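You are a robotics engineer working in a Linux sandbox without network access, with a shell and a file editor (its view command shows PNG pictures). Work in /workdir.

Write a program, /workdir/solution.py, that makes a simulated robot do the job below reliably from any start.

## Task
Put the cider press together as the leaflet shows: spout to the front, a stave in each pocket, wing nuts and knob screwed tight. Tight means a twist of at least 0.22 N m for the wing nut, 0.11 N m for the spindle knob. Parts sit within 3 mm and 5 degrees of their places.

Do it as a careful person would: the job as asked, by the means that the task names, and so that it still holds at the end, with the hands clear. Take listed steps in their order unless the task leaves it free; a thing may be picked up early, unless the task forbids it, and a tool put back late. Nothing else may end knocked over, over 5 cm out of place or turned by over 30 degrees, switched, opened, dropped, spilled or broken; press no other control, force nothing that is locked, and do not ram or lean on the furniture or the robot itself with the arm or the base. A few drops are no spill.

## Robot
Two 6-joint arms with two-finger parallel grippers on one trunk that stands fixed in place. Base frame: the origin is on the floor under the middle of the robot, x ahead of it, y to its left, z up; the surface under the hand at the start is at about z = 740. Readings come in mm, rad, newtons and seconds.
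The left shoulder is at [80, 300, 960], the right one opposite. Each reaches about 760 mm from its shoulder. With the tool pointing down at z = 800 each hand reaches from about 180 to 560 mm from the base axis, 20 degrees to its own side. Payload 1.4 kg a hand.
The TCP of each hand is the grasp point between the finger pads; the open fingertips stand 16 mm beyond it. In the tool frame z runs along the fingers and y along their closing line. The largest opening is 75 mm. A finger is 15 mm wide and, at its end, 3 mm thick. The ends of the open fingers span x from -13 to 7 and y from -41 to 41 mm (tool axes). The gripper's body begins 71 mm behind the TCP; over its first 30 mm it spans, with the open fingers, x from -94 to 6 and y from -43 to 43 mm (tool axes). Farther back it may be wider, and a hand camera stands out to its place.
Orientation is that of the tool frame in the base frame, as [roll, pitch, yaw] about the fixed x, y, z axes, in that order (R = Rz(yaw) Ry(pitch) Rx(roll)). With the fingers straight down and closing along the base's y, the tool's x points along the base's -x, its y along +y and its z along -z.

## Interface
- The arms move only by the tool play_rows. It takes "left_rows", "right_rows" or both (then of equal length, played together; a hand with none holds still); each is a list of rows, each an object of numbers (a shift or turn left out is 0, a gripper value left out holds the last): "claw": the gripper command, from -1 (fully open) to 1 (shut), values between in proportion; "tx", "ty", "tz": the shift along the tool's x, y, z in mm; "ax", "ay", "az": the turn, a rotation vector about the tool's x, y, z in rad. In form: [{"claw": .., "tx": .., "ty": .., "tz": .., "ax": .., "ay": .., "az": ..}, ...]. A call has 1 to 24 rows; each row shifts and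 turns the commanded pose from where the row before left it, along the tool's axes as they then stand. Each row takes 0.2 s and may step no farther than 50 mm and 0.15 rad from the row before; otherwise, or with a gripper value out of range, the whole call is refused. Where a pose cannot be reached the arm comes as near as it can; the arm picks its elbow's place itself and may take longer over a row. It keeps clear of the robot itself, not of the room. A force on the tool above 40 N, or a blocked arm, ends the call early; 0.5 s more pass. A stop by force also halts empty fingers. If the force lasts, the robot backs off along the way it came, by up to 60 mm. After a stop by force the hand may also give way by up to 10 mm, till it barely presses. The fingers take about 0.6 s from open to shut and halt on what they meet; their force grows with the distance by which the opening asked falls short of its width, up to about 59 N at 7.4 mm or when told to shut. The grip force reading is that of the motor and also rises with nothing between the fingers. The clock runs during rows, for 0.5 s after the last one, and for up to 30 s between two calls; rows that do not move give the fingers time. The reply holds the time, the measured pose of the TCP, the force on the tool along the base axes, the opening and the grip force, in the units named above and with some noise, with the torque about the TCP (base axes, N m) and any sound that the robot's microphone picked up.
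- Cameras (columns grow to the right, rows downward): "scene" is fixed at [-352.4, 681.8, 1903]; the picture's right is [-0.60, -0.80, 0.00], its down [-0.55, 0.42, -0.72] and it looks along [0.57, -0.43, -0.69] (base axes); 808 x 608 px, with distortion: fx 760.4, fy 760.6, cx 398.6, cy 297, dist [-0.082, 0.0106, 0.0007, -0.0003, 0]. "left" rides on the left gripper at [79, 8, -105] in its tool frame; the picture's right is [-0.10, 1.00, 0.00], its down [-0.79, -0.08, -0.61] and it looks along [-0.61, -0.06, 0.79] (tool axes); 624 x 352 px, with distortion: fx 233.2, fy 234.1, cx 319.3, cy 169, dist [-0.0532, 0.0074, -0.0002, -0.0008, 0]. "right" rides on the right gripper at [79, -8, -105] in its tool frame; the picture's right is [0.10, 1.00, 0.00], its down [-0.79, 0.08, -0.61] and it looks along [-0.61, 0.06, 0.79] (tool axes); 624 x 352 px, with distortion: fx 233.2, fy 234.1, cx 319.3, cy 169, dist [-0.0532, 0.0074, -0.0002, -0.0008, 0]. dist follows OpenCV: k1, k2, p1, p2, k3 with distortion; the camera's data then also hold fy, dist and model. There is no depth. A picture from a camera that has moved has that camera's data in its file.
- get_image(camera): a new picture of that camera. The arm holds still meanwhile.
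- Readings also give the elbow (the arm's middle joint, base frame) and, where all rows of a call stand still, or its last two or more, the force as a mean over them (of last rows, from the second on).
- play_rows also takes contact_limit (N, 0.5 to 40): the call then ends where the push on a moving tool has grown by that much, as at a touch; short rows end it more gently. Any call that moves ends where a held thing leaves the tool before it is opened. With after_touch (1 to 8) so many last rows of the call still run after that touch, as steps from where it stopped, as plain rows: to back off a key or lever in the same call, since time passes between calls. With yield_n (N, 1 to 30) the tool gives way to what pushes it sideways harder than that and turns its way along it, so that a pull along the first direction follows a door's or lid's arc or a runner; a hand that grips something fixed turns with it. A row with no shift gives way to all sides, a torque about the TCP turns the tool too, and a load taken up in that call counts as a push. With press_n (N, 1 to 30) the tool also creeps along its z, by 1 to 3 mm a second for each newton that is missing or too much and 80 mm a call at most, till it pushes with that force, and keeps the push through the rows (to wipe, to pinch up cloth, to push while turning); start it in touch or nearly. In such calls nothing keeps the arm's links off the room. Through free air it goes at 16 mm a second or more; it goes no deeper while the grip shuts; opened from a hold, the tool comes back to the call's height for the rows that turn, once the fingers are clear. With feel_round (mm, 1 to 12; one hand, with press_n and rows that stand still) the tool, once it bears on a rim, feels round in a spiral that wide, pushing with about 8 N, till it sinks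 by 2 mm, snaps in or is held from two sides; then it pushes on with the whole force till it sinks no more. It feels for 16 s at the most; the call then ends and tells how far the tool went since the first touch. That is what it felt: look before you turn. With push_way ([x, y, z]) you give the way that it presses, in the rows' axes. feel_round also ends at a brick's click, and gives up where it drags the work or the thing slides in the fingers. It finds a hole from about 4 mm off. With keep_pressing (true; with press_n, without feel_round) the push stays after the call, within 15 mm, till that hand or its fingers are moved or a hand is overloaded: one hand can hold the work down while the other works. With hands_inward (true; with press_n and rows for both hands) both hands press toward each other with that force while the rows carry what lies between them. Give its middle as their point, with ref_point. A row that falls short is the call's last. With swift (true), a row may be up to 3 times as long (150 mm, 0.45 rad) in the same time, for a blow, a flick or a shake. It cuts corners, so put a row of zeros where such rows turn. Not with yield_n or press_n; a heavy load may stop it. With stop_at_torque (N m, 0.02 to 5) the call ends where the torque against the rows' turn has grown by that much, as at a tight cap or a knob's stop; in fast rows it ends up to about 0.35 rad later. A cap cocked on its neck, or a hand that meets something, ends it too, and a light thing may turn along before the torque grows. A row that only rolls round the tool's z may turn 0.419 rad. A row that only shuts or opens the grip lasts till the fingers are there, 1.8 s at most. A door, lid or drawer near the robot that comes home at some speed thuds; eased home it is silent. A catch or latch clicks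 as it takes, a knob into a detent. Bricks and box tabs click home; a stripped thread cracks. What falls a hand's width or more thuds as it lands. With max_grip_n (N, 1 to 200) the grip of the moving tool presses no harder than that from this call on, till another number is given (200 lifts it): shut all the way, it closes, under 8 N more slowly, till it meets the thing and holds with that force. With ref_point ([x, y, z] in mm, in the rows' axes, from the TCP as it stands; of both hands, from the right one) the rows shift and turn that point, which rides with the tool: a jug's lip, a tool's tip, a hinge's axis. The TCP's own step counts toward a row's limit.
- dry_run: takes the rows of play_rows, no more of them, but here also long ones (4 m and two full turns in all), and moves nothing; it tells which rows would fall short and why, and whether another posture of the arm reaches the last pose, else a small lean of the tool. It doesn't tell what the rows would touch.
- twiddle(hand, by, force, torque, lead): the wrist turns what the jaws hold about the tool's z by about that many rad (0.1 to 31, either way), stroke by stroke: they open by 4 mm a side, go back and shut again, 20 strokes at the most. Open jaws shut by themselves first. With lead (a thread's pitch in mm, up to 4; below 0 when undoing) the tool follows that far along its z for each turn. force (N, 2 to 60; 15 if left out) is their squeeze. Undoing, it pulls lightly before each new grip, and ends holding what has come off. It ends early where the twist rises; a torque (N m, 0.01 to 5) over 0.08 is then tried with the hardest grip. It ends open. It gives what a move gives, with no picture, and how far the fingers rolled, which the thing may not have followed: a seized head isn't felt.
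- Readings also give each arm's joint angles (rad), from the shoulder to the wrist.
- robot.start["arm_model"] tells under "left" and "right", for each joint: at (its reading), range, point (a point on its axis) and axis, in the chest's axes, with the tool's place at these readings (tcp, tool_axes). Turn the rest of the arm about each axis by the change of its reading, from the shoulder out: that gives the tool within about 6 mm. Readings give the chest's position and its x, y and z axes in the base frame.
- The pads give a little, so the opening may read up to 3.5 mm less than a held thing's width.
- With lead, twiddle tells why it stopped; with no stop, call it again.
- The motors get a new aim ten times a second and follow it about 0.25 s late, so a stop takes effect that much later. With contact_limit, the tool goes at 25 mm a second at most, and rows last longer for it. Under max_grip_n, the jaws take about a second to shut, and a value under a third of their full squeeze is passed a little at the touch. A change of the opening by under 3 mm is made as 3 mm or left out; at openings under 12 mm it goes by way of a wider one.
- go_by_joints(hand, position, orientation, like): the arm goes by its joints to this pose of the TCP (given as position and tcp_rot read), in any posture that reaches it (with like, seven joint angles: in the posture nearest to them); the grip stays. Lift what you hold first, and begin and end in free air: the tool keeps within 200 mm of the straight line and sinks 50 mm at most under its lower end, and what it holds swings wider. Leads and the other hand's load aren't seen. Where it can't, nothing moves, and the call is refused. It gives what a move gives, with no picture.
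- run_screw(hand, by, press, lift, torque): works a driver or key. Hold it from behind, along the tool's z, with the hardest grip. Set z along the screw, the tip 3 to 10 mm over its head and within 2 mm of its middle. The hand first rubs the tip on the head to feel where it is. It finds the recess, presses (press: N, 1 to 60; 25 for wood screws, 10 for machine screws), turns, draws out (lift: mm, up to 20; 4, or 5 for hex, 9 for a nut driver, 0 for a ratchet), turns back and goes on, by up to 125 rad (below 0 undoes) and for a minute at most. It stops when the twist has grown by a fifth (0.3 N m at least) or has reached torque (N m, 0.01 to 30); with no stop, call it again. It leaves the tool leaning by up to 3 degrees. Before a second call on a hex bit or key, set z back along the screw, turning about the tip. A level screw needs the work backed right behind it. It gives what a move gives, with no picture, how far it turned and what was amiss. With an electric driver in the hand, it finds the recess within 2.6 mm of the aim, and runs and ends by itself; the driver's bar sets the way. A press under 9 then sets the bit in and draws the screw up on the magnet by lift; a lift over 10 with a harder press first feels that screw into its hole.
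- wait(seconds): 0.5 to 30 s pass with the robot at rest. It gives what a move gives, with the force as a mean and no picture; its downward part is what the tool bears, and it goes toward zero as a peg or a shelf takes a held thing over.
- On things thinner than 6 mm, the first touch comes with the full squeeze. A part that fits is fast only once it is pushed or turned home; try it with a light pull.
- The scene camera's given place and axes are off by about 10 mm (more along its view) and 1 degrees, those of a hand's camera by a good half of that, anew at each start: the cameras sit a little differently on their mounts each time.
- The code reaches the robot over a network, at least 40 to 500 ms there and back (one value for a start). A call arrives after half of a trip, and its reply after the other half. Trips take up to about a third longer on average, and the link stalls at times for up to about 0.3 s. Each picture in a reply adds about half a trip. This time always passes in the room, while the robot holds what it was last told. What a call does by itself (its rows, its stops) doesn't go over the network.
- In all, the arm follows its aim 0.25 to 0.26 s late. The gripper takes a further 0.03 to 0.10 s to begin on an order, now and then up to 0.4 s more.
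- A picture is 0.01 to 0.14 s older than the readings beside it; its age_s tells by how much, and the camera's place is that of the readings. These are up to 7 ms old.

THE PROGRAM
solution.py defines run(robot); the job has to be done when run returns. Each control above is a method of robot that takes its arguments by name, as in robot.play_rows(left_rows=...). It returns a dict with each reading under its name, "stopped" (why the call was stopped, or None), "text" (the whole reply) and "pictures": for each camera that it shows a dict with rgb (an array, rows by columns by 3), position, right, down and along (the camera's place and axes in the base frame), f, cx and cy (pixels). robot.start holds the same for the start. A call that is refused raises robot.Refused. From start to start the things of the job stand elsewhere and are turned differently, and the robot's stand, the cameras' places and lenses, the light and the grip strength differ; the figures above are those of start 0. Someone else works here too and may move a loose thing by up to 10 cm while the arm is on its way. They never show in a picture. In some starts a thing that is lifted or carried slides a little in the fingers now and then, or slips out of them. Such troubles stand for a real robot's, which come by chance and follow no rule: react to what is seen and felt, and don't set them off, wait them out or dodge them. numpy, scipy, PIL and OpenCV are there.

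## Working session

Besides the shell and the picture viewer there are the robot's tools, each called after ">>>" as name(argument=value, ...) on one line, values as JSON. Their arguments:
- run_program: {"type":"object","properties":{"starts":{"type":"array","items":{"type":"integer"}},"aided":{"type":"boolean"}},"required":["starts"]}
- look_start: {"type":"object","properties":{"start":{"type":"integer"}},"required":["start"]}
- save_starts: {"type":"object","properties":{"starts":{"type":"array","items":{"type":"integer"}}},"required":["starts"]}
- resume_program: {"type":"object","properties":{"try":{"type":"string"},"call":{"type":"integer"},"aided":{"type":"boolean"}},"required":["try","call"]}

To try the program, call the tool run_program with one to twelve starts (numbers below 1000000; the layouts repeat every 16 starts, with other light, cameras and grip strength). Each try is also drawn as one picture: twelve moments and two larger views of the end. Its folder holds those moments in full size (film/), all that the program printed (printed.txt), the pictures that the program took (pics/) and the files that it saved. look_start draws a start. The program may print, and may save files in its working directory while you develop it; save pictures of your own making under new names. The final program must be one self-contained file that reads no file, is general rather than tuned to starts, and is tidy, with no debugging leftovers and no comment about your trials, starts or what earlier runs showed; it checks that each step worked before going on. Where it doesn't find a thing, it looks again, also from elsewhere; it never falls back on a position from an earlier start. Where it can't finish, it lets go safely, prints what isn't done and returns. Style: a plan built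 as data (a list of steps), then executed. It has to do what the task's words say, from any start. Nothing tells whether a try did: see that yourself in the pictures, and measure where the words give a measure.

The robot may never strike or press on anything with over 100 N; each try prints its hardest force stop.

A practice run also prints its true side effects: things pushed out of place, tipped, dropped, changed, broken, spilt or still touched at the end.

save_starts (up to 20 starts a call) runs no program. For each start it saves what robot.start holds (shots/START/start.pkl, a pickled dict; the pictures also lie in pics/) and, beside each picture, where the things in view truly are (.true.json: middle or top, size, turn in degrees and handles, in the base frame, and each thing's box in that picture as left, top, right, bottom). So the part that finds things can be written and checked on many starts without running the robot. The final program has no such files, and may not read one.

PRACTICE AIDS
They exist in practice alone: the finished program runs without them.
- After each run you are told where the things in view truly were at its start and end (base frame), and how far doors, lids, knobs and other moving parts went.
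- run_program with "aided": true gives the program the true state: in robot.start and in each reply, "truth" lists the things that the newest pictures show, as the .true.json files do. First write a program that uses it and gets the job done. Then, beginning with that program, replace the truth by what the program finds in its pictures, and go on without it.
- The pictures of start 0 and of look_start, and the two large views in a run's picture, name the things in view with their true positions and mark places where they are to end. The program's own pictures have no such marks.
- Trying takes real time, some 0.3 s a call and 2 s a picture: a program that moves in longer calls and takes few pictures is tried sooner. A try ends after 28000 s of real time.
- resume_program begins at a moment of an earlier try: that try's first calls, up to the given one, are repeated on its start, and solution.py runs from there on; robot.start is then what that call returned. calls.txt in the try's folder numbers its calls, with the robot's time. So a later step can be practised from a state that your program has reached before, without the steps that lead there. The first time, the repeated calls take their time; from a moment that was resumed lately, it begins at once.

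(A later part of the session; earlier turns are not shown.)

```bash
cd /workdir; cat src/j_plan.py src/m_steps.py src/k_paths.py
```

```text
# ---------------------------------------------------------------- planning transfers

# Where a thing is let go: on what, its pose there, the height from which it comes straight down to that pose,
# how far it then still falls, how far it must be turnable in the grip, a rating, and whether that is its seat.
Place = collections.namedtuple("Place", "parent pose rise drop twist cost final", defaults=(0.0, 0.0, 0.0, False))
Transfer = collections.namedtuple("Transfer", "hand grip place cost")
LEAST_ROOM = 0.05
BACK_OFF = 50.0
REGRASP_COST = 9.0
# How things may be set down on the table on their way, besides upright.
LYING = {"nut": shift(0, 5, 9.4) @ turn(0, PI / 2), "yoke": shift(-31, 0, 17) @ turn(1, PI / 2),
         "stave": shift(-50, 0, 5) @ turn(1, PI / 2)}
# Where a fingertip hooks into a ring: how far from its middle, and how high.
HOOKS = {"hoop": (34, 9), "wheel": (31, 4)}


def lift_for(belief, name):
    """How far a thing has to go straight up to be clear of all the others."""
    room, heights = Room(belief, "left", [name], False), np.arange(20, 230, 8)
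    points = apply(belief.pose(name), shape_of(name).cloud()) + heights[:, None, None] * UP
    return float(heights[(room.distances(points).min(1) > 6).argmax()])


def spare_places(belief, name, shun=None):
    """Free places where a thing can be set down and taken anew, if need be well away from a point.

    They are on the table; the yoke also has its cradle, and the wheel the empty rack.
    """
    shape, room, here = shape_of(name), Room(belief, "left", [name], False), belief.pose(name)
    (front, back), (right, left) = belief.table
    rests = [np.eye(4)] if kind_of(name) != "stave" else []
    if kind_of(name) in LYING and (lean_of(here) > 0.7 or not rests):
        rests.append(LYING[kind_of(name)])
    spots = np.array([(x, y, TABLE) for x in np.arange(front + 20 + 0.8 * min(shape.radius, 60), min(back - 60, 700), 30)
                      for y in np.arange(max(right + 80, -520), min(left - 80, 520), 30)])
    room.items = room.items[4:]
    free = room.distances(spots[:, None] + [(r * math.cos(a), r * math.sin(a), 10) for a in degrees(0, 330, 30)
                                            for r in (0, 0.5 * shape.radius, 0.6 * shape.radius + 30)]).min(1)
    worth = np.where(free > 5, free - 0.1 * np.abs(spots[:, 0] - 380) + 15 * (spots[:, 0] == spots[0, 0]), -np.inf)
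    if shun is not None:
        worth[np.linalg.norm(spots - shun, axis=1) < 160 + shape.radius] = -np.inf
    places = []
    while len(places) < 220 * len(rests) and worth.max() > -np.inf:
        spot = spots[worth.argmax()]
        worth[np.linalg.norm(spots - spot, axis=1) < 100] = -np.inf
        for rest, yaw in itertools.product(rests, degrees(0, 340, 20)):
            pose = stand(*spot, yaw) @ rest
            points = apply(pose, shape.cloud(12))
            clear = room.distances(points).min()
            if clear > 15 and points[:, 0].min() > front + 8:
                places.append(Place(None, pose, 25.0, cost=(FAR - clear) / 12 + length(spot - here[:3, 3]) / 400))
    if name == "yoke" and "cradle" in belief.local:
        places = [place._replace(cost=place.cost + 4) for place in places]
        places += [Place("cradle", stand(0, 0, 9.2, yaw), 30.0) for yaw in ALONG]
    if name == "wheel" and "rack" in belief.local and not belief.children("rack"):
        places += [Place("rack", stand(0, y, 25.5, yaw), 25.0, cost=1.5) for y in (-25, 25) for yaw in degrees(0, 75, 15)]
    return places


def find_hook(belief, name):
    """A hand, a pose of its shut fingers just inside a ring's near rim, and the pull that brings the ring nearer."""
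    pose, shape, (radius, height), best = belief.pose(name), shape_of(name), HOOKS[kind_of(name)], []
    for hand in HANDS:
        room, toward = Room(belief, hand, [name], False), shoulder(hand) - pose[:3, 3]
        for aside, far in itertools.product(degrees(-50, 50, 10), (90, 60)):
            spot = stand(*pose[:3, 3], math.atan2(toward[1], toward[0]) + aside)
            pull = far * spot[:3, 0]
            swept = apply(pose, shape.cloud()) + np.linspace(0.2, 1, 5)[:, None, None] * pull + 5 * UP
            if room.distances(swept).min() < 4:
                continue
            tools = np.array([spot @ tool_pose((radius - inset, 0, height), PI, tilt) @ turn(2, roll) @ shift(z=-FINGERTIP)
                              for inset in (0, 6) for tilt in degrees(25, 50, 5) for roll in (0, *ACROSS)])
            stations = np.array([tools, moved(tools, 25 * UP), moved(tools, pull)])
            reach = joint_room(belief.joints_to_read(hand, stations)).min(0) - LEAST_ROOM
            past = shape.distances(apply(inv(pose) @ tools, finger_points(0.0)).reshape(-1, 3)).reshape(len(tools), -1)
            clear = np.minimum(room.clearance(stations, 0).min(0), past.min(1) - 2)
            best += [(far / 30 - abs(aside) + min(clear[k], 2) + min(10 * reach[k], 1.5) - 4 * tools[k, 2, 2], hand,
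                      tools[k], pull) for k in np.flatnonzero((reach > 0) & (clear > 0))]
    return max(best, key=lambda item: item[0])[1:] if best else None


class Transfers:
    """The search for a hand and a grip that take a thing to one of its places, by way of others if need be."""

    def __init__(self, belief, name, goals, more=(), failed=(), held=None, without=()):
        self.belief, self.name, self.goals, self.held = belief, name, list(goals), held
        self.grips = list(grips_on(kind_of(name)))
        self.rooms = [Room(belief, hand, [name, *without], False, more) for hand in HANDS]
        self.places, self.failed = [Place(None, belief.pose(name), lift_for(belief, name))], failed
        self.leeway = 0.0 if held is None else 1.5

    def stations(self, places, grips):
        """The tool's poses at places with grips (arrays that broadcast): shut on the thing, and open."""
        rise, twist = (np.array([getattr(p, field) for p in places.flat]).reshape(places.shape)
                       for field in ("rise", "twist"))
        poses = np.array([(self.belief.pose(p.parent) @ p.pose) for p in places.flat]).reshape(places.shape + (4, 4))
        tools = poses @ grips
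        shut = [tools, moved(tools, rise[..., None] * UP), moved(tools, rise[..., None] * UP / 2)]
        if twist.any():
            tools = poses @ turn(2, -twist) @ grips
            shut.append(tools)
        return poses, shut, [moved(tools, far * way_out(tools)) for far in (BACK_OFF, 0, 10, 25)]

    def rough_costs(self, places):
        """The cost of each hand and grip at each place, from reach alone."""
        closing, settled = np.array([g[:2] for g in self.grips]).transpose(1, 0, 2, 3)
        costs = []
        for place in places:
            _, shut, wide = self.stations(as_array([place]), settled if costs else closing)
            tools = np.array(shut[:2] + shut[3:] + wide[:1])
            camera = apply(shut[0], np.array([(98.0, 0, -90)]))[:, 0]
            low = (camera[:, 2] < TABLE - self.leeway) & (camera[:, 0] > self.belief.table[0, 0])
            room = np.array([joint_room(self.belief.joints_to_read(hand, tools)).min(0) for hand in HANDS])
            fit = (room > LEAST_ROOM - self.leeway / 40) & ~low & np.array([g.firm or not place.final for g in self.grips])
            costs.append(np.where(fit, 4 * np.maximum(1 - room / 0.3, 0) ** 2 + place.cost
                                  + [g.cost / 2 + 0.05 for g in self.grips], np.inf).ravel())
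        return np.array(costs)

    def clearances(self, rows, columns):
        """The room that a hand and grip (by column) have at a place (by row), coming and going."""
        out = np.zeros(len(rows))
        for side, room in enumerate(self.rooms):
            own = np.flatnonzero(columns // len(self.grips) == side)
            if len(own):
                grips = [self.grips[k % len(self.grips)] for k in columns[own]]
                holds = np.array([grip.settled if row else grip.pose for grip, row in zip(grips, rows[own])])
                poses, shut, wide = self.stations(as_array(self.places)[rows[own]], holds)
                width, opening = np.array([(g.width, g.opening) for g in grips]).T
                points, need = hand_points(opening)
                near = apply(np.linalg.inv(poses) @ np.array(wide[2:]), points)
                past = shape_of(self.name).distances(near.reshape(-1, 3)).reshape(near.shape[:-1]) - need
                out[own] = np.min([room.clearance(np.array(shut), width).min(0), 3 * past.min((0, 2)),
                                   room.clearance(np.array(wide), opening).min(0)], 0)
        return out

    def search(self, vias=()):
        """The first transfer of the cheapest chain, or None.  Room is checked only where a chain would need it."""
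        holder = self.belief.parent[self.name]
        if holder in HANDS:
            self.grips = self.grips * bool(vias) + [self.held._replace(settled=inv(self.belief.local[self.name]))]
        self.places = self.places[:1] + self.goals + list(vias)
        costs, rows = self.rough_costs(self.places), np.arange(len(self.places))
        costs[1 + len(self.goals):] += REGRASP_COST / 2
        checked, goals = np.isinf(costs), (rows > 0) & (rows <= len(self.goals))
        if holder in HANDS:
            costs[0], checked[0] = np.inf, True
            costs[0, (HANDS.index(holder) + 1) * len(self.grips) - 1] = 0.1
        for hand, grip, place in self.failed:
            gaps = np.array([gap(grip.pose, other.pose) for other in self.grips])
            alike = np.flatnonzero((gaps < (15, 0.2)).all(1)) + HANDS.index(hand) * len(self.grips)
            for row, other in enumerate(self.places):
                if row == 0 if place is None else row and gap(place.pose, other.pose) < (9, 0.2) and other.parent == place.parent:
                    costs[row, alike] += 6
        for attempt in range(150):
            weights = costs + 0.1 * attempt * ~checked
            (come, come_grips), (go, go_grips) = chain_costs(weights, rows == 0), chain_costs(weights, goals)
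            if np.isinf(go[0]):
                return None
            chain, row = [], 0
            while not goals[row]:
                column = (weights[row] + go_grips).argmin()
                chain += [(row, column), ((weights[:, column] + go).argmin(), column)]
                row = chain[-1][0]
            if all(checked[entry] for entry in chain):
                side, k = divmod(chain[0][1], len(self.grips))
                return Transfer(HANDS[side], self.grips[k], self.places[chain[1][0]], go[0])
            through = weights + np.minimum(come[:, None] + go_grips, go[:, None] + come_grips)
            through[checked] = np.inf
            picks = {entry for entry in chain if not checked[entry]}
            for part in (rows[:1], rows[goals], rows[1 + len(self.goals):]):
                flat = through[part].ravel()
                near = np.flatnonzero(flat < go[0] + 3)
                picks |= {(part[k // costs.shape[1]], k % costs.shape[1]) for k in near[np.argsort(flat[near])[:40]]}
            entries = tuple(np.array(list(picks)).T)
            clear = np.maximum(self.clearances(*entries) + self.leeway, 1e-9)
            costs[entries] += np.where(clear > 1e-9, 4 / (1 + clear) + 1.5 * np.maximum(1 - clear / 10, 0), np.inf)
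            checked[entries] = True
        return None


def chain_costs(weights, ends):
    """The cheapest chain of places (rows) and grips (columns) from each place and each grip to one of the ends."""
    places = np.where(ends, 0.0, np.inf)
    for _ in range(4):
        grips = (weights + places[:, None]).min(0)
        places = np.minimum(places, (weights + grips).min(1))
    return places, grips


def as_array(items):
    out = np.empty(len(items), object)
    for k, item in enumerate(items):
        out[k] = item
    return out
# ---------------------------------------------------------------- the plan

# A step puts a thing on another: the seats it may take, the yaws it may have there, how far above its seat it first
# meets what it goes onto or into, how far above the seat it may be let go, and the twist it must take (N m).
Step = collections.namedtuple("Step", "name on seats yaws entry drops torque", defaults=((0,), 0.0))
YOKE_SEAT = 158.0
POCKETS = [turn(2, angle) @ shift(56, 0, 3.2) for angle in POCKET_ANGLES]
POSTS = [shift(0, side * POST_Y, YOKE_SEAT + 43.6) for side in (1, -1)]

PLAN = [
    Step("pan", "base", [shift(z=BASE_TOP)], [0], 179.2),
    *(Step("stave", "pan", POCKETS, ALONG, 17.8, (0, 4, 8, 12)) for _ in POCKETS),
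    Step("hoop", "pan", [shift(z=85.8)], ALL_ROUND, 17.4, (8, 11)),
    Step("plate", "pan", [shift(z=21)], ALL_ROUND, 85.2),
    Step("yoke", "base", [shift(z=YOKE_SEAT)], ALONG, 39.6),
    *(Step("washer", "base", POSTS, ALL_ROUND, 14.1, (5, 7, 9)) for _ in POSTS),
    *(Step("nut", "base", [post @ shift(z=2.5) for post in POSTS], ALL_ROUND, 11.6, (9,), 0.22) for _ in POSTS),
    Step("wheel", "yoke", [shift(z=80)], degrees(0, 270, 90), 22.4),
    Step("knob", "yoke", [shift(z=93.7)], ALL_ROUND, 9.0, (6,), 0.11)]
HOVER = 9.0


def seat_places(step, seats):
    return [Place(step.on, seat @ stand(0, 0, drop, yaw), step.entry - drop + HOVER, drop, 0.8 * (step.torque > 0),
                  (drop - step.drops[0]) / 4, True) for seat in seats for yaw in step.yaws for drop in step.drops]


def pocket_order(belief, stave, step):
    """The order of the pockets, planned backward: the one that is easiest beside all the others comes last."""
    pan, left, order = belief.pose(step.on), list(step.seats), []
    while left:
        left.sort(key=lambda seat: (pan @ seat)[0, 3])
        costs = []
        while len(costs) < len(left) and min(costs, default=np.inf) > 4:
            seat = left[len(costs)]
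            standing = [(shape_of(stave), pan @ other) for other in left if other is not seat]
            found = Transfers(belief, stave, seat_places(step, [seat]), standing, without=STAVES).search()
            costs.append(found.cost if found else 100)
        order.insert(0, left.pop(int(np.argmin(costs))))
    return order
# ---------------------------------------------------------------- planning paths and views

REST = {hand: np.array([12 * SIDE[hand], -22, 100, 70, 0, 0]) * DEG for hand in HANDS}
PATH_ROOM = 18.0


def held_points(belief, hand):
    held = [apply(belief.local[name], shape_of(name).cloud(10)) for name in belief.children(hand)]
    return held[0] if held else None


def joint_line(hand, start, end, step):
    """Joint angles from one posture to another, so close that no piece of the hand moves farther than the step."""
    ends = apply(links(hand, np.linspace(start, end, 7))[-1], np.array([(0, 0, 60.0), (150, 0, -100), (-150, 0, -100)]))
    count = np.linalg.norm(np.diff(ends, axis=0), axis=2).max() * 6 / step
    return np.linspace(start, end, max(math.ceil(count), 1) + 1)


def find_path(belief, hand, goal, opening, other_arm=True):
    """Postures (as read) through which the arm gets to a goal posture with room to spare, or None."""
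    room, held, start = Room(belief, hand, (), other_arm), held_points(belief, hand), belief.joints[hand]

    def tools_at(joints):
        return belief.links_at(hand, joints)[-1] @ belief.local[hand]

    ends = tools_at(np.array([start, goal]))
    tight = room.clearance(ends, opening, held)
    if tight[1] < -1.5:
        return None

    def pinch(joints):
        """For each posture: 0 with ample room, up to 1 with the least that will do, and beyond that infinity."""
        tools = tools_at(joints)
        away = np.linalg.norm(tools[:, None, :3, 3] - ends[:, :3, 3], axis=2)
        ample = np.minimum((np.minimum(tight, 6) - 2 + 0.2 * away).min(1), PATH_ROOM)
        least = np.minimum((np.minimum(tight, 4) - 2.1 + 0.02 * away).min(1), 6)
        part = np.maximum(ample - room.clearance(tools, opening, held), 0) / (ample - least)
        return np.where(part > 1, np.inf, part)

    nodes = [REST[hand]]
    for joints, tool in zip((start, goal), ends):
        near = [moved(tool, far * way) for far in (45, 100, 170) for way in (UP, way_out(tool), -tool[:3, 2])]
        near += [moved(tool, (45 * math.cos(a), 45 * math.sin(a), 15)) for a in degrees(0, 300, 60)]
        near = belief.joints_to_read(hand, np.array(near)) + joints - belief.joints_to_read(hand, tool)
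        tucked = [np.r_[q[0], REST[hand][1:4] * part + q[1:4] * (1 - part), q[4:]]
                  for q in (joints, near[3]) for part in (0.35, 0.7, 1)]
        nodes += [*near, *tucked]
    random = np.random.default_rng(0)
    for extra in (0, 60):
        pool = np.array(nodes)
        pool = np.r_[pool, pool[random.integers(len(pool), size=extra)] + random.normal(0, 0.25, (extra, 6))]
        pool = pool[joint_room(pool) > 0.02]
        pool = np.r_[[start, goal], pool[pinch(pool) <= 1]]
        lengths = np.linalg.norm((pool[:, None] - pool) * (1, 1, 0.8, 0.5, 0.4, 0.25), axis=2) + 0.05
        checked = set()
        for attempt in range(400):
            far, before = dijkstra(lengths, False, 0, True)
            if np.isinf(far[1]):
                break
            chain = [1]
            while chain[-1]:
                chain.append(before[chain[-1]])
            for a, b in zip(chain, chain[1:]):
                if (a, b) not in checked:
                    checked |= {(a, b), (b, a)}
                    worst = pinch(joint_line(hand, pool[a], pool[b], 12))
                    lengths[a, b] = lengths[b, a] = lengths[a, b] * (1 + 10 * worst.mean()) + 3 * worst.max() ** 2
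                    if worst.max() > (attempt > 300):
                        break
            else:
                return pool[chain[::-1]]
    return None


def view_worth(camera, points, blockers, unlike):
    """How well a camera sees the points: from near, from the side, and not as another camera does."""
    seen = apply(inv(camera), points)
    shown = (np.abs(seen[:, :2]) < seen[:, 2:] * (1.1, 0.65)).all(1)
    for shape, pose in blockers:
        back = inv(pose)
        shown[shown] = ~shape.hides(apply(back, camera[:3, 3]), apply(back, points[shown]))
    sight = points.mean(0) - camera[:3, 3]
    askew = 1.0 if unlike is None else 0.35 + length(np.cross(unit(sight * (1, 1, 0)), unit(unlike * (1, 1, 0))))
    return shown.mean() * 200 / length(sight) * askew * (0.6 + length(unit(sight)[:2]))


def find_views(belief, hand, points, unlike=None, keep_off=()):
    """Postures from which a hand's camera sees some points, the best first; None stands for staying put."""
    middle, mount = points.mean(0), belief.local[hand + " camera"]
    room = Room(belief, hand, (), True, keep_off)
    tools = []
    for heading, tilt, far, aside in itertools.product(degrees(-120, 120, 20), degrees(-30, 75, 15), (190, 250, 330),
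                                                       (-0.5, 0, 0.5)):
        tool = tool_pose((0, 0, 0), heading, tilt)
        tools.append(moved(tool, middle - apply(tool @ mount, far * unit(np.array([aside, -0.33, 1])))))
    tools = np.array(tools)
    tools = tools[joint_room(belief.joints_to_read(hand, tools)) > 0.1]
    hopes = np.array([view_worth(tool @ mount, middle[None], (), unlike) for tool in tools])
    tools = tools[np.argsort(-hopes * np.random.default_rng(0).uniform(0.6, 1, len(hopes)))[:260]]
    tools = np.r_[[belief.pose(hand)], tools]
    clear = room.clearance(tools, FULL_OPENING) > PATH_ROOM + 4
    blockers = [(shape_of(name), belief.pose(name)) for name in belief.things()
                if length(belief.pose(name)[:3, 3] - middle) < shape_of(name).radius + 200]
    blockers += arm_shapes(belief.arm(OTHER[hand])[0], belief.opening[OTHER[hand]])
    rated = []
    for k in np.flatnonzero(clear)[:45]:
        worth = view_worth(tools[k] @ mount, points, blockers + [(gripper_shape(round(FULL_OPENING), 2.0), tools[k])], unlike)
        rated.append((worth * (1 if k else 1.25), belief.joints_to_read(hand, tools[k]) if k else None))
    return [joints for worth, joints in sorted(rated, key=lambda item: -item[0]) if worth > 0]
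```

```bash
cd /workdir; cat src/o_handle.py src/q_job.py
```

```text
# ---------------------------------------------------------------- taking and putting

# Where a held thing may wait beside or above the height from which it comes down.
STANDOFFS = np.array([(r * math.cos(a), r * math.sin(a), z) for z in (16, 8, 0)
                      for r, a in ((0, 0), *((20, a) for a in degrees(0, 330, 30)))])
# How a thing may have been nudged where it lies, and how it may have slid between the pads.
NUDGED, SLID = spread((9, 9, 1), (1, 1, 9)), spread((5, 0.3, 5), (3, 12, 3))


def mating_points(name):
    """Where a thing first meets its place."""
    height = {"pan": 12.0, "yoke": 18.0}.get(kind_of(name))
    return np.array([(0, y, height) for y in (-POST_Y, POST_Y)] if height else [(0, 0, 0.0)])


def points_round(pose, name):
    """Points that an onlooker should see of a thing at a pose and of what it goes onto or into."""
    around = [(r * math.cos(a), r * math.sin(a), z) for r, z in ((20, 4), (20, -9)) for a in degrees(0, 300, 60)]
    return apply(pose, (mating_points(name)[:, None] + around).reshape(-1, 3))


class Handler(Scout):
    """Arms that take things and put them in their places."""

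    def __init__(self, robot):
        super().__init__(robot)
        self.grips = {}

    def holds(self, hand):
        return abs(self.belief.opening[hand] + 1.5 - self.grips[hand].width) < 3

    def sight(self, name, hand, first):
        """See a thing with a hand's camera; at the first sight it, or its holder, may have been nudged."""
        belief = self.belief
        loose = belief.parent[name] if belief.parent[name] in CONTENTS else name
        belief.loosen(name, spread(0.5, 0.5))
        view = self.look(hand, skip=[loose, *belief.children(loose)])
        seen = view.match(loose, slack=belief.own_axes(loose, NUDGED, shift(*belief.middle(loose))) if first else None)
        if not (seen if loose == name else view.match(name, slack=PERCHED)):
            raise Mishap(f"the {name} is not where it was")

    def fetch(self, name, hand, grip):
        """Take a thing, checking by eye where it lies and by the opening that it is held."""
        belief = self.belief

        def tool(far=0.0):
            pose = belief.pose(name) @ grip.pose
            return moved(pose, far * way_out(pose))

        planned = tool()
        self.make_way(hand, [planned, tool(BACK_OFF)], grip.opening)
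        self.travel(hand, belief.joints_to_read(hand, tool(BACK_OFF)), grip.opening)
        for far in (22, 0):
            self.sight(name, hand, far > 0)
            if np.greater(gap(planned, tool()), (10, 0.2)).any():
                raise Mishap(f"the {name} has moved")
            self.steer(hand, tool(far), 12)
        for _ in range(2):
            if gap(belief.pose(hand), tool())[0] > 1.5:
                self.steer(hand, tool())
        self.play(hand, [self.aim[hand]], 0)
        self.grips[hand] = grip
        if not self.holds(hand):
            raise Mishap(f"the fingers closed to {belief.opening[hand]} mm on the {name}")
        rise = lift_for(belief, name)
        belief.hang(name, hand)
        belief.local[name] = belief.local[name] @ grip.pose @ inv(grip.settled)
        belief.loosen(name, spread((0.7, 3, 0.7), (3, 1.5, 3)), belief.pose(hand) @ shift(*PAD))
        if grip.square:
            into = adjoint(grip.settled @ shift(*PAD))
            square = spread((50, 0.3, 50), (grip.square, 50, grip.square))
            belief.pin(name, hand, inv(grip.settled), into @ square @ into.T)
        self.steer(hand, moved(belief.pose(hand), rise * UP), 8)
        self.check_hold(name)

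    def drag(self, name, hand, tool, pull):
        """Pull a ring nearer with the shut fingers hooked inside its rim."""
        belief, hook = self.belief, inv(self.belief.pose(name)) @ tool
        self.make_way(hand, [tool, moved(tool, pull)], 0)
        self.travel(hand, belief.joints_to_read(hand, moved(tool, 25 * UP)), 0)
        self.sight(name, hand, True)
        self.steer(hand, belief.pose(name) @ hook, 8)
        self.steer(hand, moved(belief.pose(name) @ hook, pull), 8, push=NO_PUSH)
        belief.local[name] = moved(belief.local[name], pull * (1 - 10 / length(pull)))
        belief.loosen(name, spread((8, 8, 0), (0, 0, 15)))
        self.steer(hand, moved(belief.pose(hand), 35 * UP - 8 * unit(pull)), 12)

    def check_hold(self, name, *others):
        """See how a thing sits in the fingers; the answer is how far it has turned in them."""
        belief, hand = self.belief, self.belief.parent[name]
        if not self.holds(hand):
            raise Mishap(f"the {name} has left the fingers")
        before, pads = belief.local[name], belief.pose(hand) @ shift(*PAD)
        belief.loosen(name, spread((0.5, 0.05, 0.5), (0.1, 1, 0.1)), pads)
        view = self.view(hand)
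        view.match(name, slack=belief.own_axes(name, SLID, pads))
        view.correct(others, skip=[name], most=2)
        return gap(before, belief.local[name])[1]

    def tool_for(self, name, place, height=0.0):
        """The tool's pose with which the held thing is that far above its place."""
        return moved(self.belief.pose(place.parent) @ place.pose @ inv(self.belief.local[name]), height * UP)

    def off(self, name, place):
        """How a thing is off its place, in the axes of that place."""
        return six_of(inv(self.belief.pose(place.parent) @ place.pose) @ self.belief.pose(name))

    def put(self, name, place):
        belief, hand = self.belief, self.belief.parent[name]
        width = self.grips[hand].width
        self.make_way(hand, [self.tool_for(name, place, height) for height in (0, place.rise)], width)
        tools = np.array([moved(self.tool_for(name, place, place.rise), way) for way in STANDOFFS])
        joints = belief.joints_to_read(hand, tools)
        worth = np.minimum(Room(belief, hand).clearance(tools, width, held_points(belief, hand)), 12)
        worth += 300 * np.minimum(joint_room(joints) - LEAST_ROOM, 0)
        worth += STANDOFFS[:, 2] / 8 - np.hypot(*STANDOFFS.T[:2]) / 6
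        self.travel(hand, joints[worth.argmax()])
        if self.check_hold(name) > 6 * DEG and self.grips[hand].firm:
            raise Mishap(f"the {name} has turned in the fingers")
        if place.twist:
            self.start_thread(name, place)
        elif place.final:
            self.insert(name, place)
            self.lower(name, place)
        else:
            self.steer(hand, self.tool_for(name, place, 5), 14, push=NO_PUSH)
        if not place.drop:
            self.steer(hand, self.tool_for(name, place, -1), 4, push=-belief.load(hand)[0] * UP)
        self.let_go(name, place)

    def doubt(self, name, place):
        """How unsure it is where a thing's holes or foot are beside what they go onto or into."""
        cov = self.belief.relation(name, place.parent)[2]
        intos = [adjoint(shift(*-point))[:2] for point in mating_points(name)]
        return math.sqrt(max(np.linalg.eigvalsh(into @ cov @ into.T)[-1] for into in intos))

    def align(self, name, place, height, careful):
        """Bring a thing to a height above its place, by the hand's own camera and if need be by the other's."""
        belief, hand = self.belief, self.belief.parent[name]
        self.steer(hand, self.tool_for(name, place, height + 3))
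        self.check_hold(name, place.parent)
        if careful or self.doubt(name, place) > 0.5:
            low = belief.links_at(hand, belief.joints_to_read(hand, self.tool_for(name, place)))
            sight = belief.pose(name)[:3, 3] - belief.pose(hand + " camera")[:3, 3]
            if self.take_post(OTHER[hand], points_round(belief.pose(name), name), sight, arm_shapes(low, FULL_OPENING / 2)):
                view = self.look(OTHER[hand], place.parent, skip=[name])
                view.match(name, slack=belief.own_axes(name, SLID, belief.pose(hand) @ shift(*PAD)))
        for _ in range(3):
            self.steer(hand, self.tool_for(name, place, height))
            if length(self.off(name, place)[:2]) < 1.2:
                break

    def insert(self, name, place):
        """Get a thing started in or on its place: straight in, else feeling round with a light touch."""
        hand, entry = self.belief.parent[name], place.rise - HOVER
        for attempt in range(4):
            self.align(name, place, entry + 3, attempt > 0)
            self.steer(hand, self.tool_for(name, place, entry - 6), 1.5, push=NO_PUSH)
            for radius in (2.5, 4.5):
                if self.off(name, place)[2] < entry - 3:
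                    return
                self.feel_round(name, place, entry - 1, radius)
            if self.off(name, place)[2] < entry - 3:
                return
            self.steer(hand, self.tool_for(name, place, place.rise), push=NO_PUSH)
        raise Mishap(f"the {name} does not go in")

    def lower(self, name, place):
        """Take a started thing down in stages, working it free where it catches."""
        hand, radii = self.belief.parent[name], [2, 3, 4, 5, 3, 5]
        while (height := self.off(name, place)[2]) > 3:
            goal = max(height - (35 if height > 45 else 14), 0)
            self.steer(hand, self.tool_for(name, place, goal), 8 if height > 45 else 3, push=NO_PUSH)
            while (height := self.off(name, place)[2]) > goal + 3:
                if not radii:
                    raise Mishap(f"the {name} sticks {height:.0f} mm above its place")
                self.feel_round(name, place, height - 1, radii.pop(0))
                self.steer(hand, self.tool_for(name, place, goal), 3, push=NO_PUSH)

    def feel_round(self, name, place, height, radius):
        """Slide a thing round in a spiral under a light push, turning it to and fro, and then try it deeper."""
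        belief, hand = self.belief, self.belief.parent[name]
        part = np.linspace(0, 1, 22)
        ways = np.c_[np.cos(part * 6 * PI), np.sin(part * 6 * PI), 0 * part] * (0.2 + 0.8 * part[:, None]) * radius
        yaws = np.sin(part * 4 * PI) * part * min(radius / shape_of(name).radius, 0.07)
        middle, axis = belief.reading_for(hand, self.tool_for(name, place, height)), belief.local[name]
        tools = [moved(middle @ axis @ turn(2, yaw) @ inv(axis), way) for way, yaw in zip(ways, yaws)]
        self.drive(hand, joints_for(hand, np.array([*tools, middle, moved(middle, -4 * UP)])), push=-0.8 * UP)

    def start_thread(self, name, place):
        """Press a nut or knob on its thread and turn it, till a light pull no longer lifts it."""
        hand = self.belief.parent[name]
        turned = [place._replace(pose=place.pose @ turn(2, -angle)) for angle in np.linspace(0, place.twist, 10)]
        for attempt in range(6):
            self.align(name, place, place.rise - HOVER + 3, attempt > 0)
            self.steer(hand, self.tool_for(name, place), 1.5, push=-1.5 * UP)
            if attempt:
                self.feel_round(name, place, 0, 1.5 + 0.5 * attempt)
            self.trace(hand, [self.tool_for(name, each) for each in turned], -2.5 * UP)
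            low = self.belief.pose(hand)
            self.steer(hand, moved(low, 8 * UP), 2, push=NO_PUSH)
            if self.belief.pose(hand)[2, 3] - low[2, 3] < 4.5:
                self.steer(hand, low, push=NO_PUSH)
                return
        raise Mishap(f"the {name} does not catch its thread")

    def let_go(self, name, place):
        """Open the fingers, draw back, and see where the thing has come to rest."""
        belief, hand = self.belief, self.belief.parent[name]
        belief.hang(name, place.parent)
        self.steer(hand, belief.pose(hand), opening=self.grips.pop(hand).opening, push=NO_PUSH)
        belief.loosen(name, spread(1.5, 2))
        if not place.twist:
            belief.local[name] = shift(z=-place.drop) @ belief.local[name]
            belief.loosen(name, spread(4, 4))
            play = spread((1, 1, 0.4), (1.2, 1.2, 4)) if place.final else spread((4, 4, 1), (2, 2, 4))
            level = shift(*belief.pose(name)[:3, 3])
            belief.pin(name, place.parent, shift(z=-place.drop) @ place.pose, belief.own_axes(name, play, level))
        self.back_off(hand)
        if not self.look(hand, skip=[name]).match(name, slack=ASTRAY) and not self.inspect(name):
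            raise Mishap(f"the {name} is not seen where it was let go")

    def back_off(self, hand):
        tool = self.belief.pose(hand)
        self.steer(hand, moved(tool, BACK_OFF * way_out(tool)), 15)
# ---------------------------------------------------------------- the job

ATTEMPTS = 10


def seat_under(belief, name, step, seats, above=2.5):
    """The seat on which a thing sits, no more than so far above it, with the yaw that it has there; or None."""
    pose, height = inv(belief.pose(step.on)) @ belief.pose(name), shape_of(name).middle[2]
    for seat in seats:
        off = inv(seat) @ pose
        askew = min(abs(wrap(yaw_of(off) - yaw)) for yaw in step.yaws)
        if length(off[:2, 3]) < 4 and -4 < off[2, 3] < above and lean_of(off) < 5 * DEG + 1 / height and askew < 0.15:
            return seat
    return None


class Job(Fitter):
    """The steps of the plan, each tried again after a mishap."""

    def __init__(self, robot):
        super().__init__(robot)
        self.seated, self.free_seats, self.failed, self.at_work = [], {}, [], None

    def do(self, step):
        self.failed, self.at_work = [], None
        for attempt in range(ATTEMPTS):
            try:
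                if self.at_work:
                    self.recover(self.at_work)
                return self.fit(step)
            except (Mishap, self.robot.Refused) as mishap:
                print(f"{step.name}: {mishap}")
        raise Mishap(f"the {step.name} is not in its place")

    def choose(self, step):
        """The thing for a step: the one at work, else the nearest of its kind."""
        belief = self.belief
        names = [name for name in PARTS if kind_of(name) == step.name and name not in self.seated]
        for name in (step.on, *names):
            if name not in belief.local:
                self.find(next((holder for holder, held in CONTENTS.items() if name in held and holder not in belief.local), name))
        return self.at_work if self.at_work in names else min(names, key=lambda name: belief.pose(name)[0, 3])

    def fit(self, step):
        belief, name = self.belief, self.choose(step)
        self.clear_way(step, name)
        if step.name not in self.free_seats:
            self.free_seats[step.name] = pocket_order(belief, name, step) if step.name == "stave" else list(step.seats)
        free, above = self.free_seats[step.name], step.entry + 1 if step.torque else 2.5
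        if belief.parent[name] in HANDS or seat_under(belief, name, step, free, above) is None:
            self.bring(name, seat_places(step, free[:1] if step.name == "stave" else free))
        if seat_under(belief, name, step, free, above) is None:
            self.inspect(name)
        if (seat := seat_under(belief, name, step, free, above)) is None:
            raise Mishap(f"the {name} does not sit right")
        belief.hang(name, step.on)
        if step.torque:
            self.screw_down(name, seat, step.torque)
            if seat_under(belief, name, step, [seat]) is None:
                raise Mishap(f"the {name} is tight above its seat")
        belief.pin(name, step.on, seat @ turn(2, yaw_of(inv(seat) @ belief.local[name])), spread((0.8, 0.8, 0.4), (2, 2, 90)))
        free[:] = [other for other in free if other is not seat]
        self.seated.append(name)

    def clear_way(self, step, name):
        """Move aside any loose part that lies where this step's thing is to come down."""
        belief = self.belief
        way = np.concatenate([apply(belief.pose(step.on) @ seat @ shift(z=z), shape_of(name).cloud())
                              for seat in step.seats for z in range(0, 60, 10)])
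        for other in belief.things():
            if other in PARTS and other not in (name, *self.seated) and belief.parent[other] is None:
                if shape_of(other).distances(apply(inv(belief.pose(other)), way)).min() < 15:
                    self.bring(other, spare_places(belief, other, belief.middle(step.on)))

    def bring(self, name, goals):
        """Take a thing to one of some places, by way of the table if one grip will not do."""
        belief, self.at_work = self.belief, name
        for _ in range(10):
            held = self.grips.get(belief.parent[name])
            transfer = Transfers(belief, name, goals, failed=self.failed, held=held).search()
            if transfer is None or transfer.cost > 14:
                search = Transfers(belief, name, goals, failed=self.failed, held=held).search
                transfer = search(spare_places(belief, name)) or transfer
            if transfer is None:
                self.open_up(name, goals)
                continue
            self.failed.append((transfer.hand, transfer.grip, transfer.place if held else None))
            if held:
                self.put(name, transfer.place)
            else:
                self.fetch(name, transfer.hand, transfer.grip)
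            self.failed.pop()
            if held and any(transfer.place is goal for goal in goals):
                return
        raise Mishap(f"the {name} does not get to its place")

    def open_up(self, name, goals):
        """No grip will do: move aside a loose part that is in the hand's way, or pull the thing nearer."""
        belief = self.belief
        if belief.parent[name] not in HANDS:
            near = {other: length(belief.middle(other) - belief.middle(name)) - shape_of(other).radius
                    for other in belief.children(None) if other in PARTS and other != name}
            for other in sorted((other for other in near if near[other] < 120), key=near.get):
                if Transfers(belief, name, goals, without=[other]).search(spare_places(belief, name)):
                    self.bring(other, spare_places(belief, other, belief.middle(name)))
                    self.at_work = name
                    return
            if kind_of(name) in HOOKS and (hook := find_hook(belief, name)):
                self.drag(name, *hook)
                return self.inspect(name) or self.find(name)
        raise Mishap(f"no grip takes the {name} to its place")

    def recover(self, name):
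        """After a mishap: get clear, and see where the thing at work is now."""
        belief, lost = self.belief, name not in self.belief.local
        for hand in HANDS:
            if belief.children(hand) and self.holds(hand):
                self.steer(hand, moved(belief.pose(hand), lift_for(belief, name) * UP), 8, push=NO_PUSH)
                self.check_hold(name)
                return
            if belief.children(hand):
                belief.hang(name, None)
                belief.local[name] = moved(belief.local[name], (TABLE - 150 - belief.middle(name)[2]) * UP)
                lost = True
            if hand in self.grips:
                self.steer(hand, belief.pose(hand), opening=self.grips.pop(hand).opening, push=NO_PUSH)
            if Room(belief, hand).clearance(belief.pose(hand)[None], belief.opening[hand])[0] < 8:
                self.back_off(hand)
        if lost or not self.inspect(name):
            self.find(name)

    def withdraw(self):
        """Set down whatever is still held, and take both hands well away."""
        for hand in HANDS:
            for name in self.belief.children(hand):
                try:
                    self.bring(name, spare_places(self.belief, name))
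                except (Mishap, self.robot.Refused):
                    self.steer(hand, moved(self.belief.pose(hand), -300 * UP), contact_limit=10)
                    self.play(hand, [self.aim[hand]], FULL_OPENING)
                    self.belief.forget(name)
                    self.back_off(hand)
        for hand in HANDS:
            if not self.go(hand, REST[hand]):
                self.back_off(hand)


def run(robot):
    job, left = Job(robot), list(PLAN)
    try:
        job.survey()
        while left:
            job.do(left[0])
            left.pop(0)
    except (Mishap, robot.Refused) as mishap:
        print(f"Giving up: {mishap}.  Not done: {', '.join(step.name for step in left)}.")
    job.withdraw()
```

```bash
cd /workdir; cat dev/t18.py dev/t41.py dev/why.py dev/t26.py; cat dev/harness.py
```

```text
import sys;sys.path.insert(0,'dev')
from t26 import *
import time,os
cv2.setNumThreads(1)
def desc(B,n,t):
    T=B.pose(n)@t.grip.pose;P=B.pose(t.place.parent)@t.place.pose@t.grip.settled
    ti=lambda T:round(math.degrees(math.acos(min(1,-T[2,2]))))
    return f"{t.hand[0]}w{t.grip.width:.0f}{'L' if gap(t.grip.pose,t.grip.settled)[1]>.01 else ''}t{ti(T)}"+(f"/{ti(P)}" if abs(ti(P)-ti(T))>2 else '')+f"c{t.cost:.0f}"+(f"d{t.place.drop}" if t.place.drop and 'stave' in n else '')+('' if t.place.final else '>' if t.place.parent is None else '>>')
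def do(B,n,goals):
    out=''
    for leg in range(5):
        t=Transfers(B,n,goals).search()
        if t is None or t.cost>14: t=Transfers(B,n,goals).search(spare_places(B,n)) or t
        if t is None:
            near={o:length(B.middle(o)-B.middle(n))-shape_of(o).radius for o in B.children(None) if o in PARTS and o!=n}
            for o in sorted((o for o in near if near[o]<120),key=near.get):
                if Transfers(B,n,goals,without=[o]).search(spare_places(B,n)):out+=f'[{o} '+do(B,o,spare_places(B,o,B.middle(n)))[0]+']';break
            else:
                h=kind_of(n) in HOOKS and find_hook(B,n)
                if not h:return out+'FAIL',None
                out+='[drag %s t%.0f %.0f]'%(h[0],math.degrees(math.acos(-h[1][2,2])),length(h[2]));B.local[n]=moved(B.local[n],h[2]*(1-10/length(h[2])))
            continue
        out+=desc(B,n,t);B.parent[n]=t.place.parent;B.local[n]=t.place.pose@shift(z=-t.place.drop)
        if any(t.place is g for g in goals):return out,t
    return out+'LOOP',None
def plan(s,show=None,stop=None):
    B=load(s);t0=time.time();out=f'{s}:';free={};done=[]
    pan=apply(B.pose('base')@shift(z=30),SHAPES['pan'].cloud())
    if SHAPES['yoke'].distances(apply(inv(B.pose('yoke')),pan)).min()<15:
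        o,t=do(B,'yoke',spare_places(B,'yoke',B.middle('base')));out+=' aside '+o
        if t is None:B.parent['yoke']='cradle';B.local['yoke']=shift(z=9.2)
    for k,st in enumerate(PLAN):
        seats=free.setdefault(st.name,list(st.seats))
        n=sorted([n for n in B.things() if kind_of(n)==st.name and n not in done],key=lambda n:B.pose(n)[0,3])[0]
        use=seats
        if st.name=='stave':
            if len(seats)==9 and (not show or 'stave' in show or stop):
                seats[:]=pocket_order(B,n,st)
            use=seats[:1]
        if k==stop:return B,n,seat_places(st,use)
        if show and st.name not in show:o,t='',None
        else:o,t=do(B,n,seat_places(st,use));out+=f' {n[:2] if st.name!="stave" else ""} '+o
        done.append(n)
        if t is None:B.parent[n]=st.on;B.local[n]=use[0]
        seats.pop(int(np.argmin([length(p[:3,3]-B.local[n][:3,3]) for p in seats])))
    print(out,'%.0fs'%(time.time()-t0),flush=True)
if __name__=='__main__':
  for s in map(int,sys.argv[1:]):plan(s,os.environ.get('ONLY','').split() or None)
"""Pocket feasibility matrix: each pocket with an empty pan, by hand/width/tilt."""
import sys;sys.path.insert(0,'dev')
from why import *
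for s in map(int,sys.argv[1:]):
    B=load(s);B.parent['pan']='base';B.local['pan']=shift(z=BASE_TOP);B.parent['yoke']='cradle';B.local['yoke']=shift(z=9.2)
    st=PLAN[1];n=min(STAVES,key=lambda n:B.pose(n)[0,3]);print('==',s,B.pose('base')[:2,3])
    def feas(goals,row0):
        T=Transfers(B,n,goals);T.places=T.places[:1]+T.goals;C=T.rough_costs(T.places);G=len(T.grips)
        e=np.array([(r,c) for r in ([0] if row0 else range(1,len(C))) for c in np.flatnonzero(np.isfinite(C[r]))])
        if not len(e):return '-'
        cl=np.concatenate([T.clearances(*x.T) for x in np.array_split(e,10) if len(x)])
        t=sorted({('lr'[c//G],T.grips[c%G].width,round(math.degrees(math.acos(min(1,-(B.pose(T.places[r].parent)@T.places[r].pose@T.grips[c%G].pose)[2,2]))))) for (r,c),x in zip(e,cl) if x>0})
        return ' '.join(f'{k[0]}{k[1]}:{v[0][2]}-{v[-1][2]}' for k,v in ((k,list(v)) for k,v in itertools.groupby(t,lambda x:x[:2])))+' best %.1f reach %d'%(cl.max(),len(e))
    print('  rack',feas([],True))
    for a,p in zip(POCKET_ANGLES,POCKETS):print('  %4.0f'%(wrap(a)/DEG),feas(seat_places(st,[p]),False))
import sys;sys.path.insert(0,'dev')
from t18 import *
np.set_printoptions(precision=2)
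def why(B,n,goals,more=(),top=2):
    T=Transfers(B,n,goals,more);T.places=T.places[:1]+T.goals;C=T.rough_costs(T.places);G=len(T.grips)
    print(n,'at',B.pose(n)[:3,3].round(),'rise',T.places[0].rise,'goal',(B.pose(goals[0].parent)@goals[0].pose)[:3,3].round(),'grips',G,'reach start',np.isfinite(C[0]).reshape(2,-1).sum(1),'goal',np.isfinite(C[1:]).any(0).reshape(2,-1).sum(1),'both',(np.isfinite(C[0])&np.isfinite(C[1:]).any(0)).reshape(2,-1).sum(1))
    for lab,rows in (('start',[0]),('goal',range(1,len(C)))):
        e=np.array([(r,c) for r in rows for c in np.flatnonzero(np.isfinite(C[r]))])
        if not len(e):continue
        e=e[np.random.default_rng(0).permutation(len(e))[:900]];cl=np.concatenate([T.clearances(*x.T) for x in np.array_split(e,10) if len(x)])
        tilts=sorted({('lr'[c//G],T.grips[c%G].width,round(math.degrees(math.acos(min(1,-(B.pose(T.places[r].parent)@T.places[r].pose@T.grips[c%G].pose)[2,2]))))) for (r,c),x in zip(e,cl) if x>0})
        print(' ',lab,'ok',(cl>0).sum(),'of',len(cl),[(k,[x[2] for x in v][::max(1,len(v)-1)]) for k,v in ((k,list(v)) for k,v in itertools.groupby(tilts,lambda x:x[:2]))])
        for k in np.argsort(-cl)[:top if not tilts else 0]:
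            r,c=e[k];g=T.grips[c%G];room=T.rooms[c//G];poses,shut,wide=T.stations(as_array([T.places[r]]),g.pose[None]);res=[]
            for nm,tools,o in (('shut',shut,g.width),('wide',wide,g.opening)):
                for j,tool in enumerate(tools):
                    pts,need=hand_points(o);pts=np.r_[pts,LIMBS[5].cloud(13)-WRIST_TO_TCP];need=np.r_[need,np.full(len(pts)-len(need),4)];W=apply(tool[0],pts);d=room.distances(W)-need;i=d.argmin();res.append((round(float(d[i]),1),nm,j,pts[i].round().tolist(),(W[i]-B.pose('base')[:3,3]).round().tolist()))
            print('    %.1f'%cl[k],HANDS[c//G],'w',g.width,'toolz',shut[0][0][:3,2].round(2),'drop',T.places[r].drop,min(res))
if __name__=='__main__':
    for a in sys.argv[1:]:
        s,k=a.split(':');print('==',a)
        if k=='a':B=load(int(s));why(B,'yoke',spare_places(B,'yoke'))
        else:
            if int(k)>9: import t18;t18.pocket_order=lambda B,n,st:list(st.seats)
            why(*plan(int(s),['none'],int(k)))
import sys;sys.path.insert(0,'dev')
from built import *
import pickle
np.set_printoptions(precision=0,suppress=True,linewidth=190)
def load(s):
    B=pickle.load(open(f'dev/beliefs/{s}.pkl','rb'))
    if isinstance(B,dict): d=B;B=Belief();B.__dict__.update(d)
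    B.__dict__.pop('load',None);B.__dict__.setdefault('weights',dict(WEIGHTS));B.tools={};return B
def built(B,upto):
    for n in B.things():
        if n not in('base','leaflet','rack','cradle','rest','pan','yoke','hoop','plate','wheel'):B.forget(n)
    for n,z in (('pan',BASE_TOP),('hoop',BASE_TOP+85.8),('plate',BASE_TOP+21),('yoke',YOKE_SEAT)):B.add(n,'base',shift(z=z),spread(1,1))
    if upto:B.add('wheel','yoke',shift(z=78.5),spread(1,1))
if __name__=='__main__':
  for s in range(16):
    B=load(s);out=[]
    for lab,loc,w in (('L',shift(0,102,203+12),56),('R',shift(0,-102,203+12),56),('K',shift(0,0,YOKE_SEAT+91.5+12),36)):
        built(B,lab=='K');best=[]
        for h in HANDS:
            room=Room(B,h,(),False);a=degrees(-180,175,5);res=[]
            for tilt in range(0,75,10):
                T=np.array([B.pose('base')@loc@tool_pose((0,0,0),x,tilt*DEG)@shift(*-PAD) for x in a])
                ok=(joint_room(B.joints_to_read(h,T))>.05)&(joint_room(B.joints_to_read(h,moved(T,10*UP)))>.05)
                if ok.any():ok[ok]=room.clearance(T[ok],w)>1
                r=max(len(x) for x in ''.join('x' if o else ' ' for o in np.r_[ok,ok]).split(' '));res.append(max(r-1,0)*5)
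            best.append(f'{h[0]} '+' '.join('%3d'%r for r in res))
        out.append(lab+': '+max(best,key=lambda t:max(map(int,t.split()[1:]))))
    print('%2d'%s,B.pose('base')[:2,3],' | '.join(out))
"""Development harness: logs calls, saves checkpoints, resumes."""
import sys,os,glob,pickle,time,json,traceback,functools
sys.path.insert(0,'/workdir/dev')
import built as S
from built import *
np.set_printoptions(precision=1,suppress=True,linewidth=190)
cv2.setNumThreads(1)
class Spy:
    def __init__(s,robot,n=0):
        s.robot,s.start,s.n,s.Refused=robot,robot.start,n,robot.Refused;s.f=open('log.txt','w');s.t=time.time();s.job=None;s.pic=0
    def say(s,*a): print('%d|%.0fs'%(s.n,time.time()-s.t),*a,file=s.f,flush=True)
    def __getattr__(s,name):
        def call(**k):
            r=getattr(s.robot,name)(**k);s.n+=1
            if name=='get_image':
                s.last=(k['camera'],r['pictures'][k['camera']],r.get('truth'))
            else:
                hs=[h for h in HANDS if h+'_rows' in k or k.get('hand')==h] or HANDS
                rows=k.get(hs[0]+'_rows',[]);extra={a:(np.round(b,2).tolist() if isinstance(b,(list,float)) else b) for a,b in k.items() if 'rows' not in a}
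                notes=[l for l in r['text'].split('\n') if not l.startswith(('time_s','left','right','chest'))]
                s.say('   ',name[:4],len(rows),extra or '',*[f"{h[0]} {np.array(r[h+'_position'])} F{np.array(r[h+'_wrist_force'])} T{r[h+'_ft_torque']} w{r[h+'_grip_width']}" for h in hs],*notes)
            return r
        return call
def wrap_all(spy):
    def wrap(cls,name,before=None,after=None):
        f=getattr(cls,name);f=getattr(f,'orig',f)
        def g(self,*a,**k):
            if before:before(self,*a,**k)
            r=f(self,*a,**k)
            if after:after(self,r,*a,**k)
            return r
        g.orig=f;setattr(cls,name,g)
    def viewed(j,v,cam):
        b=dict(j.belief.__dict__);b['cov']=b['cov'].astype('f4');v.n=spy.n
        pickle.dump(dict(cam=cam,pic={k:x for k,x in spy.last[1].items()},belief=b,truth=spy.last[2]),open(f'v{spy.n:04d}.pkl','wb'))
    wrap(Arms,'view',after=viewed)
    def matched(v,r,name,*a,**k):
        f=v.fits[name];spy.say('      ',v.camera[0].upper(),name,'ok' if r else 'NO','sup %.2f seen %d sur %.0f'%(f.support,f.seen,getattr(f,'surprise',-1)),*((f.offset[:3],f.offset[3:]/DEG) if hasattr(f,'offset') else ()))
        if hasattr(v,'n'):pickle.dump((v.belief.shapes(v.camera).keys().__len__(),{n:p for n,(s,p) in v.belief.shapes(v.camera).items()}),open(f'p{v.n:04d}.pkl','wb'))
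    wrap(View,'match',after=matched)
    wrap(View,'seek',after=lambda v,r,name,*a,**k:spy.say('      seek',name,r))
    def offed(j,r,name,place): spy.say('     off',name,r[:3],r[3:]/DEG)
    wrap(Handler,'off',after=offed)
    wrap(Handler,'doubt',after=lambda j,r,*a:spy.say('     doubt %.2f'%r,'weight %.2f'%j.belief.weights[kind_of(a[0])]))
    ti=lambda T:round(math.degrees(math.acos(min(1,-T[2,2]))))
    wrap(Handler,'fetch',before=lambda j,n,h,g:spy.say('FETCH',n,h,'w',g.width,'tilt',ti(j.belief.pose(n)@g.pose),'at',j.belief.pose(n)[:3,3]))
    wrap(Handler,'put',before=lambda j,n,p:spy.say('PUT',n,p.parent,p.pose[:3,3],'yaw %.0f'%(yaw_of(p.pose)/DEG),'tilt',ti(j.tool_for(n,p)),'drop',p.drop),after=lambda j,r,n,p:j.off(n,p))
    wrap(Arms,'twist',after=lambda j,r,h,ax:spy.say('     twist %.2f'%r,'lag',(j.short/DEG).round(1)))
    wrap(Scout,'travel',before=lambda j,h,*a:spy.say('  travel',h))
    wrap(Scout,'inspect',before=lambda j,n:spy.say('INSPECT',n))
    wrap(Scout,'find',before=lambda j,n:spy.say('FIND',n))
    wrap(Mishap,'__init__',before=lambda e,*a:spy.say('MISHAP',*a))
def save(job,spy,k,tag=''):
    d={a:b for a,b in job.__dict__.items() if a!='robot'};d['reply']={a:b for a,b in d['reply'].items() if a!='pictures'}
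    pickle.dump((spy.n,k,d),open('c%04d.pkl'%spy.n,'wb'));spy.say('CHECKPOINT',k,tag)
    with open('/workdir/dev/checkpoints.txt','a') as f:f.write(json.dumps([os.getcwd()+'/c%04d.pkl'%spy.n,d['reply']['left_position'],d['reply']['right_position']])+'\n')
def begin(robot):
    """The job and the number of the next step; resumes where a checkpoint has the same readings."""
    spy=Spy(robot);wrap_all(spy)
    if robot.start.get('time_s',0)==0 and 'scene' in robot.start.get('pictures',{}) and 'left_position' in robot.start:
        job=Job(spy);job.survey();job.robot.wait(seconds=0.5);save(job,spy,0);return job,spy,0
    r=robot.start;here=np.r_[r['left_position'],r['right_position']]
    C=[json.loads(l) for l in open('/workdir/dev/checkpoints.txt')][::-1]
    path=min(C,key=lambda c:round(np.abs(np.r_[c[1],c[2]]-here).max()))
    n,k,d=pickle.load(open(path[0],'rb'));print('resumed',path[0],'step',k,'off %.1f'%np.abs(np.r_[path[1],path[2]]-here).max())
    job=Job.__new__(Job);job.__dict__.update(d);job.robot=spy;spy.n=n;job.reply=r;job.__dict__.setdefault('free_seats',d.get('seats'));job.belief.__dict__.setdefault('weights',dict(WEIGHTS));job.belief.read(r);return job,spy,k
def steps(robot,last=99,count=99,only=None):
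    job,spy,k0=begin(robot)
    for k in only or range(k0,min(last+1,len(PLAN),k0+count)):
        t=time.time();n=spy.n
        try: job.do(PLAN[k])
        except Mishap as e: print('step',k,'MISHAP',e);break
        job.robot.wait(seconds=0.5);save(job,spy,k+1);print('step',k,PLAN[k].name,'done: call',spy.n,'(%d calls, %.0f s)'%(spy.n-n,time.time()-t))
    return job,spy
def whole(robot):
    job,spy=steps(robot);job.withdraw()
```

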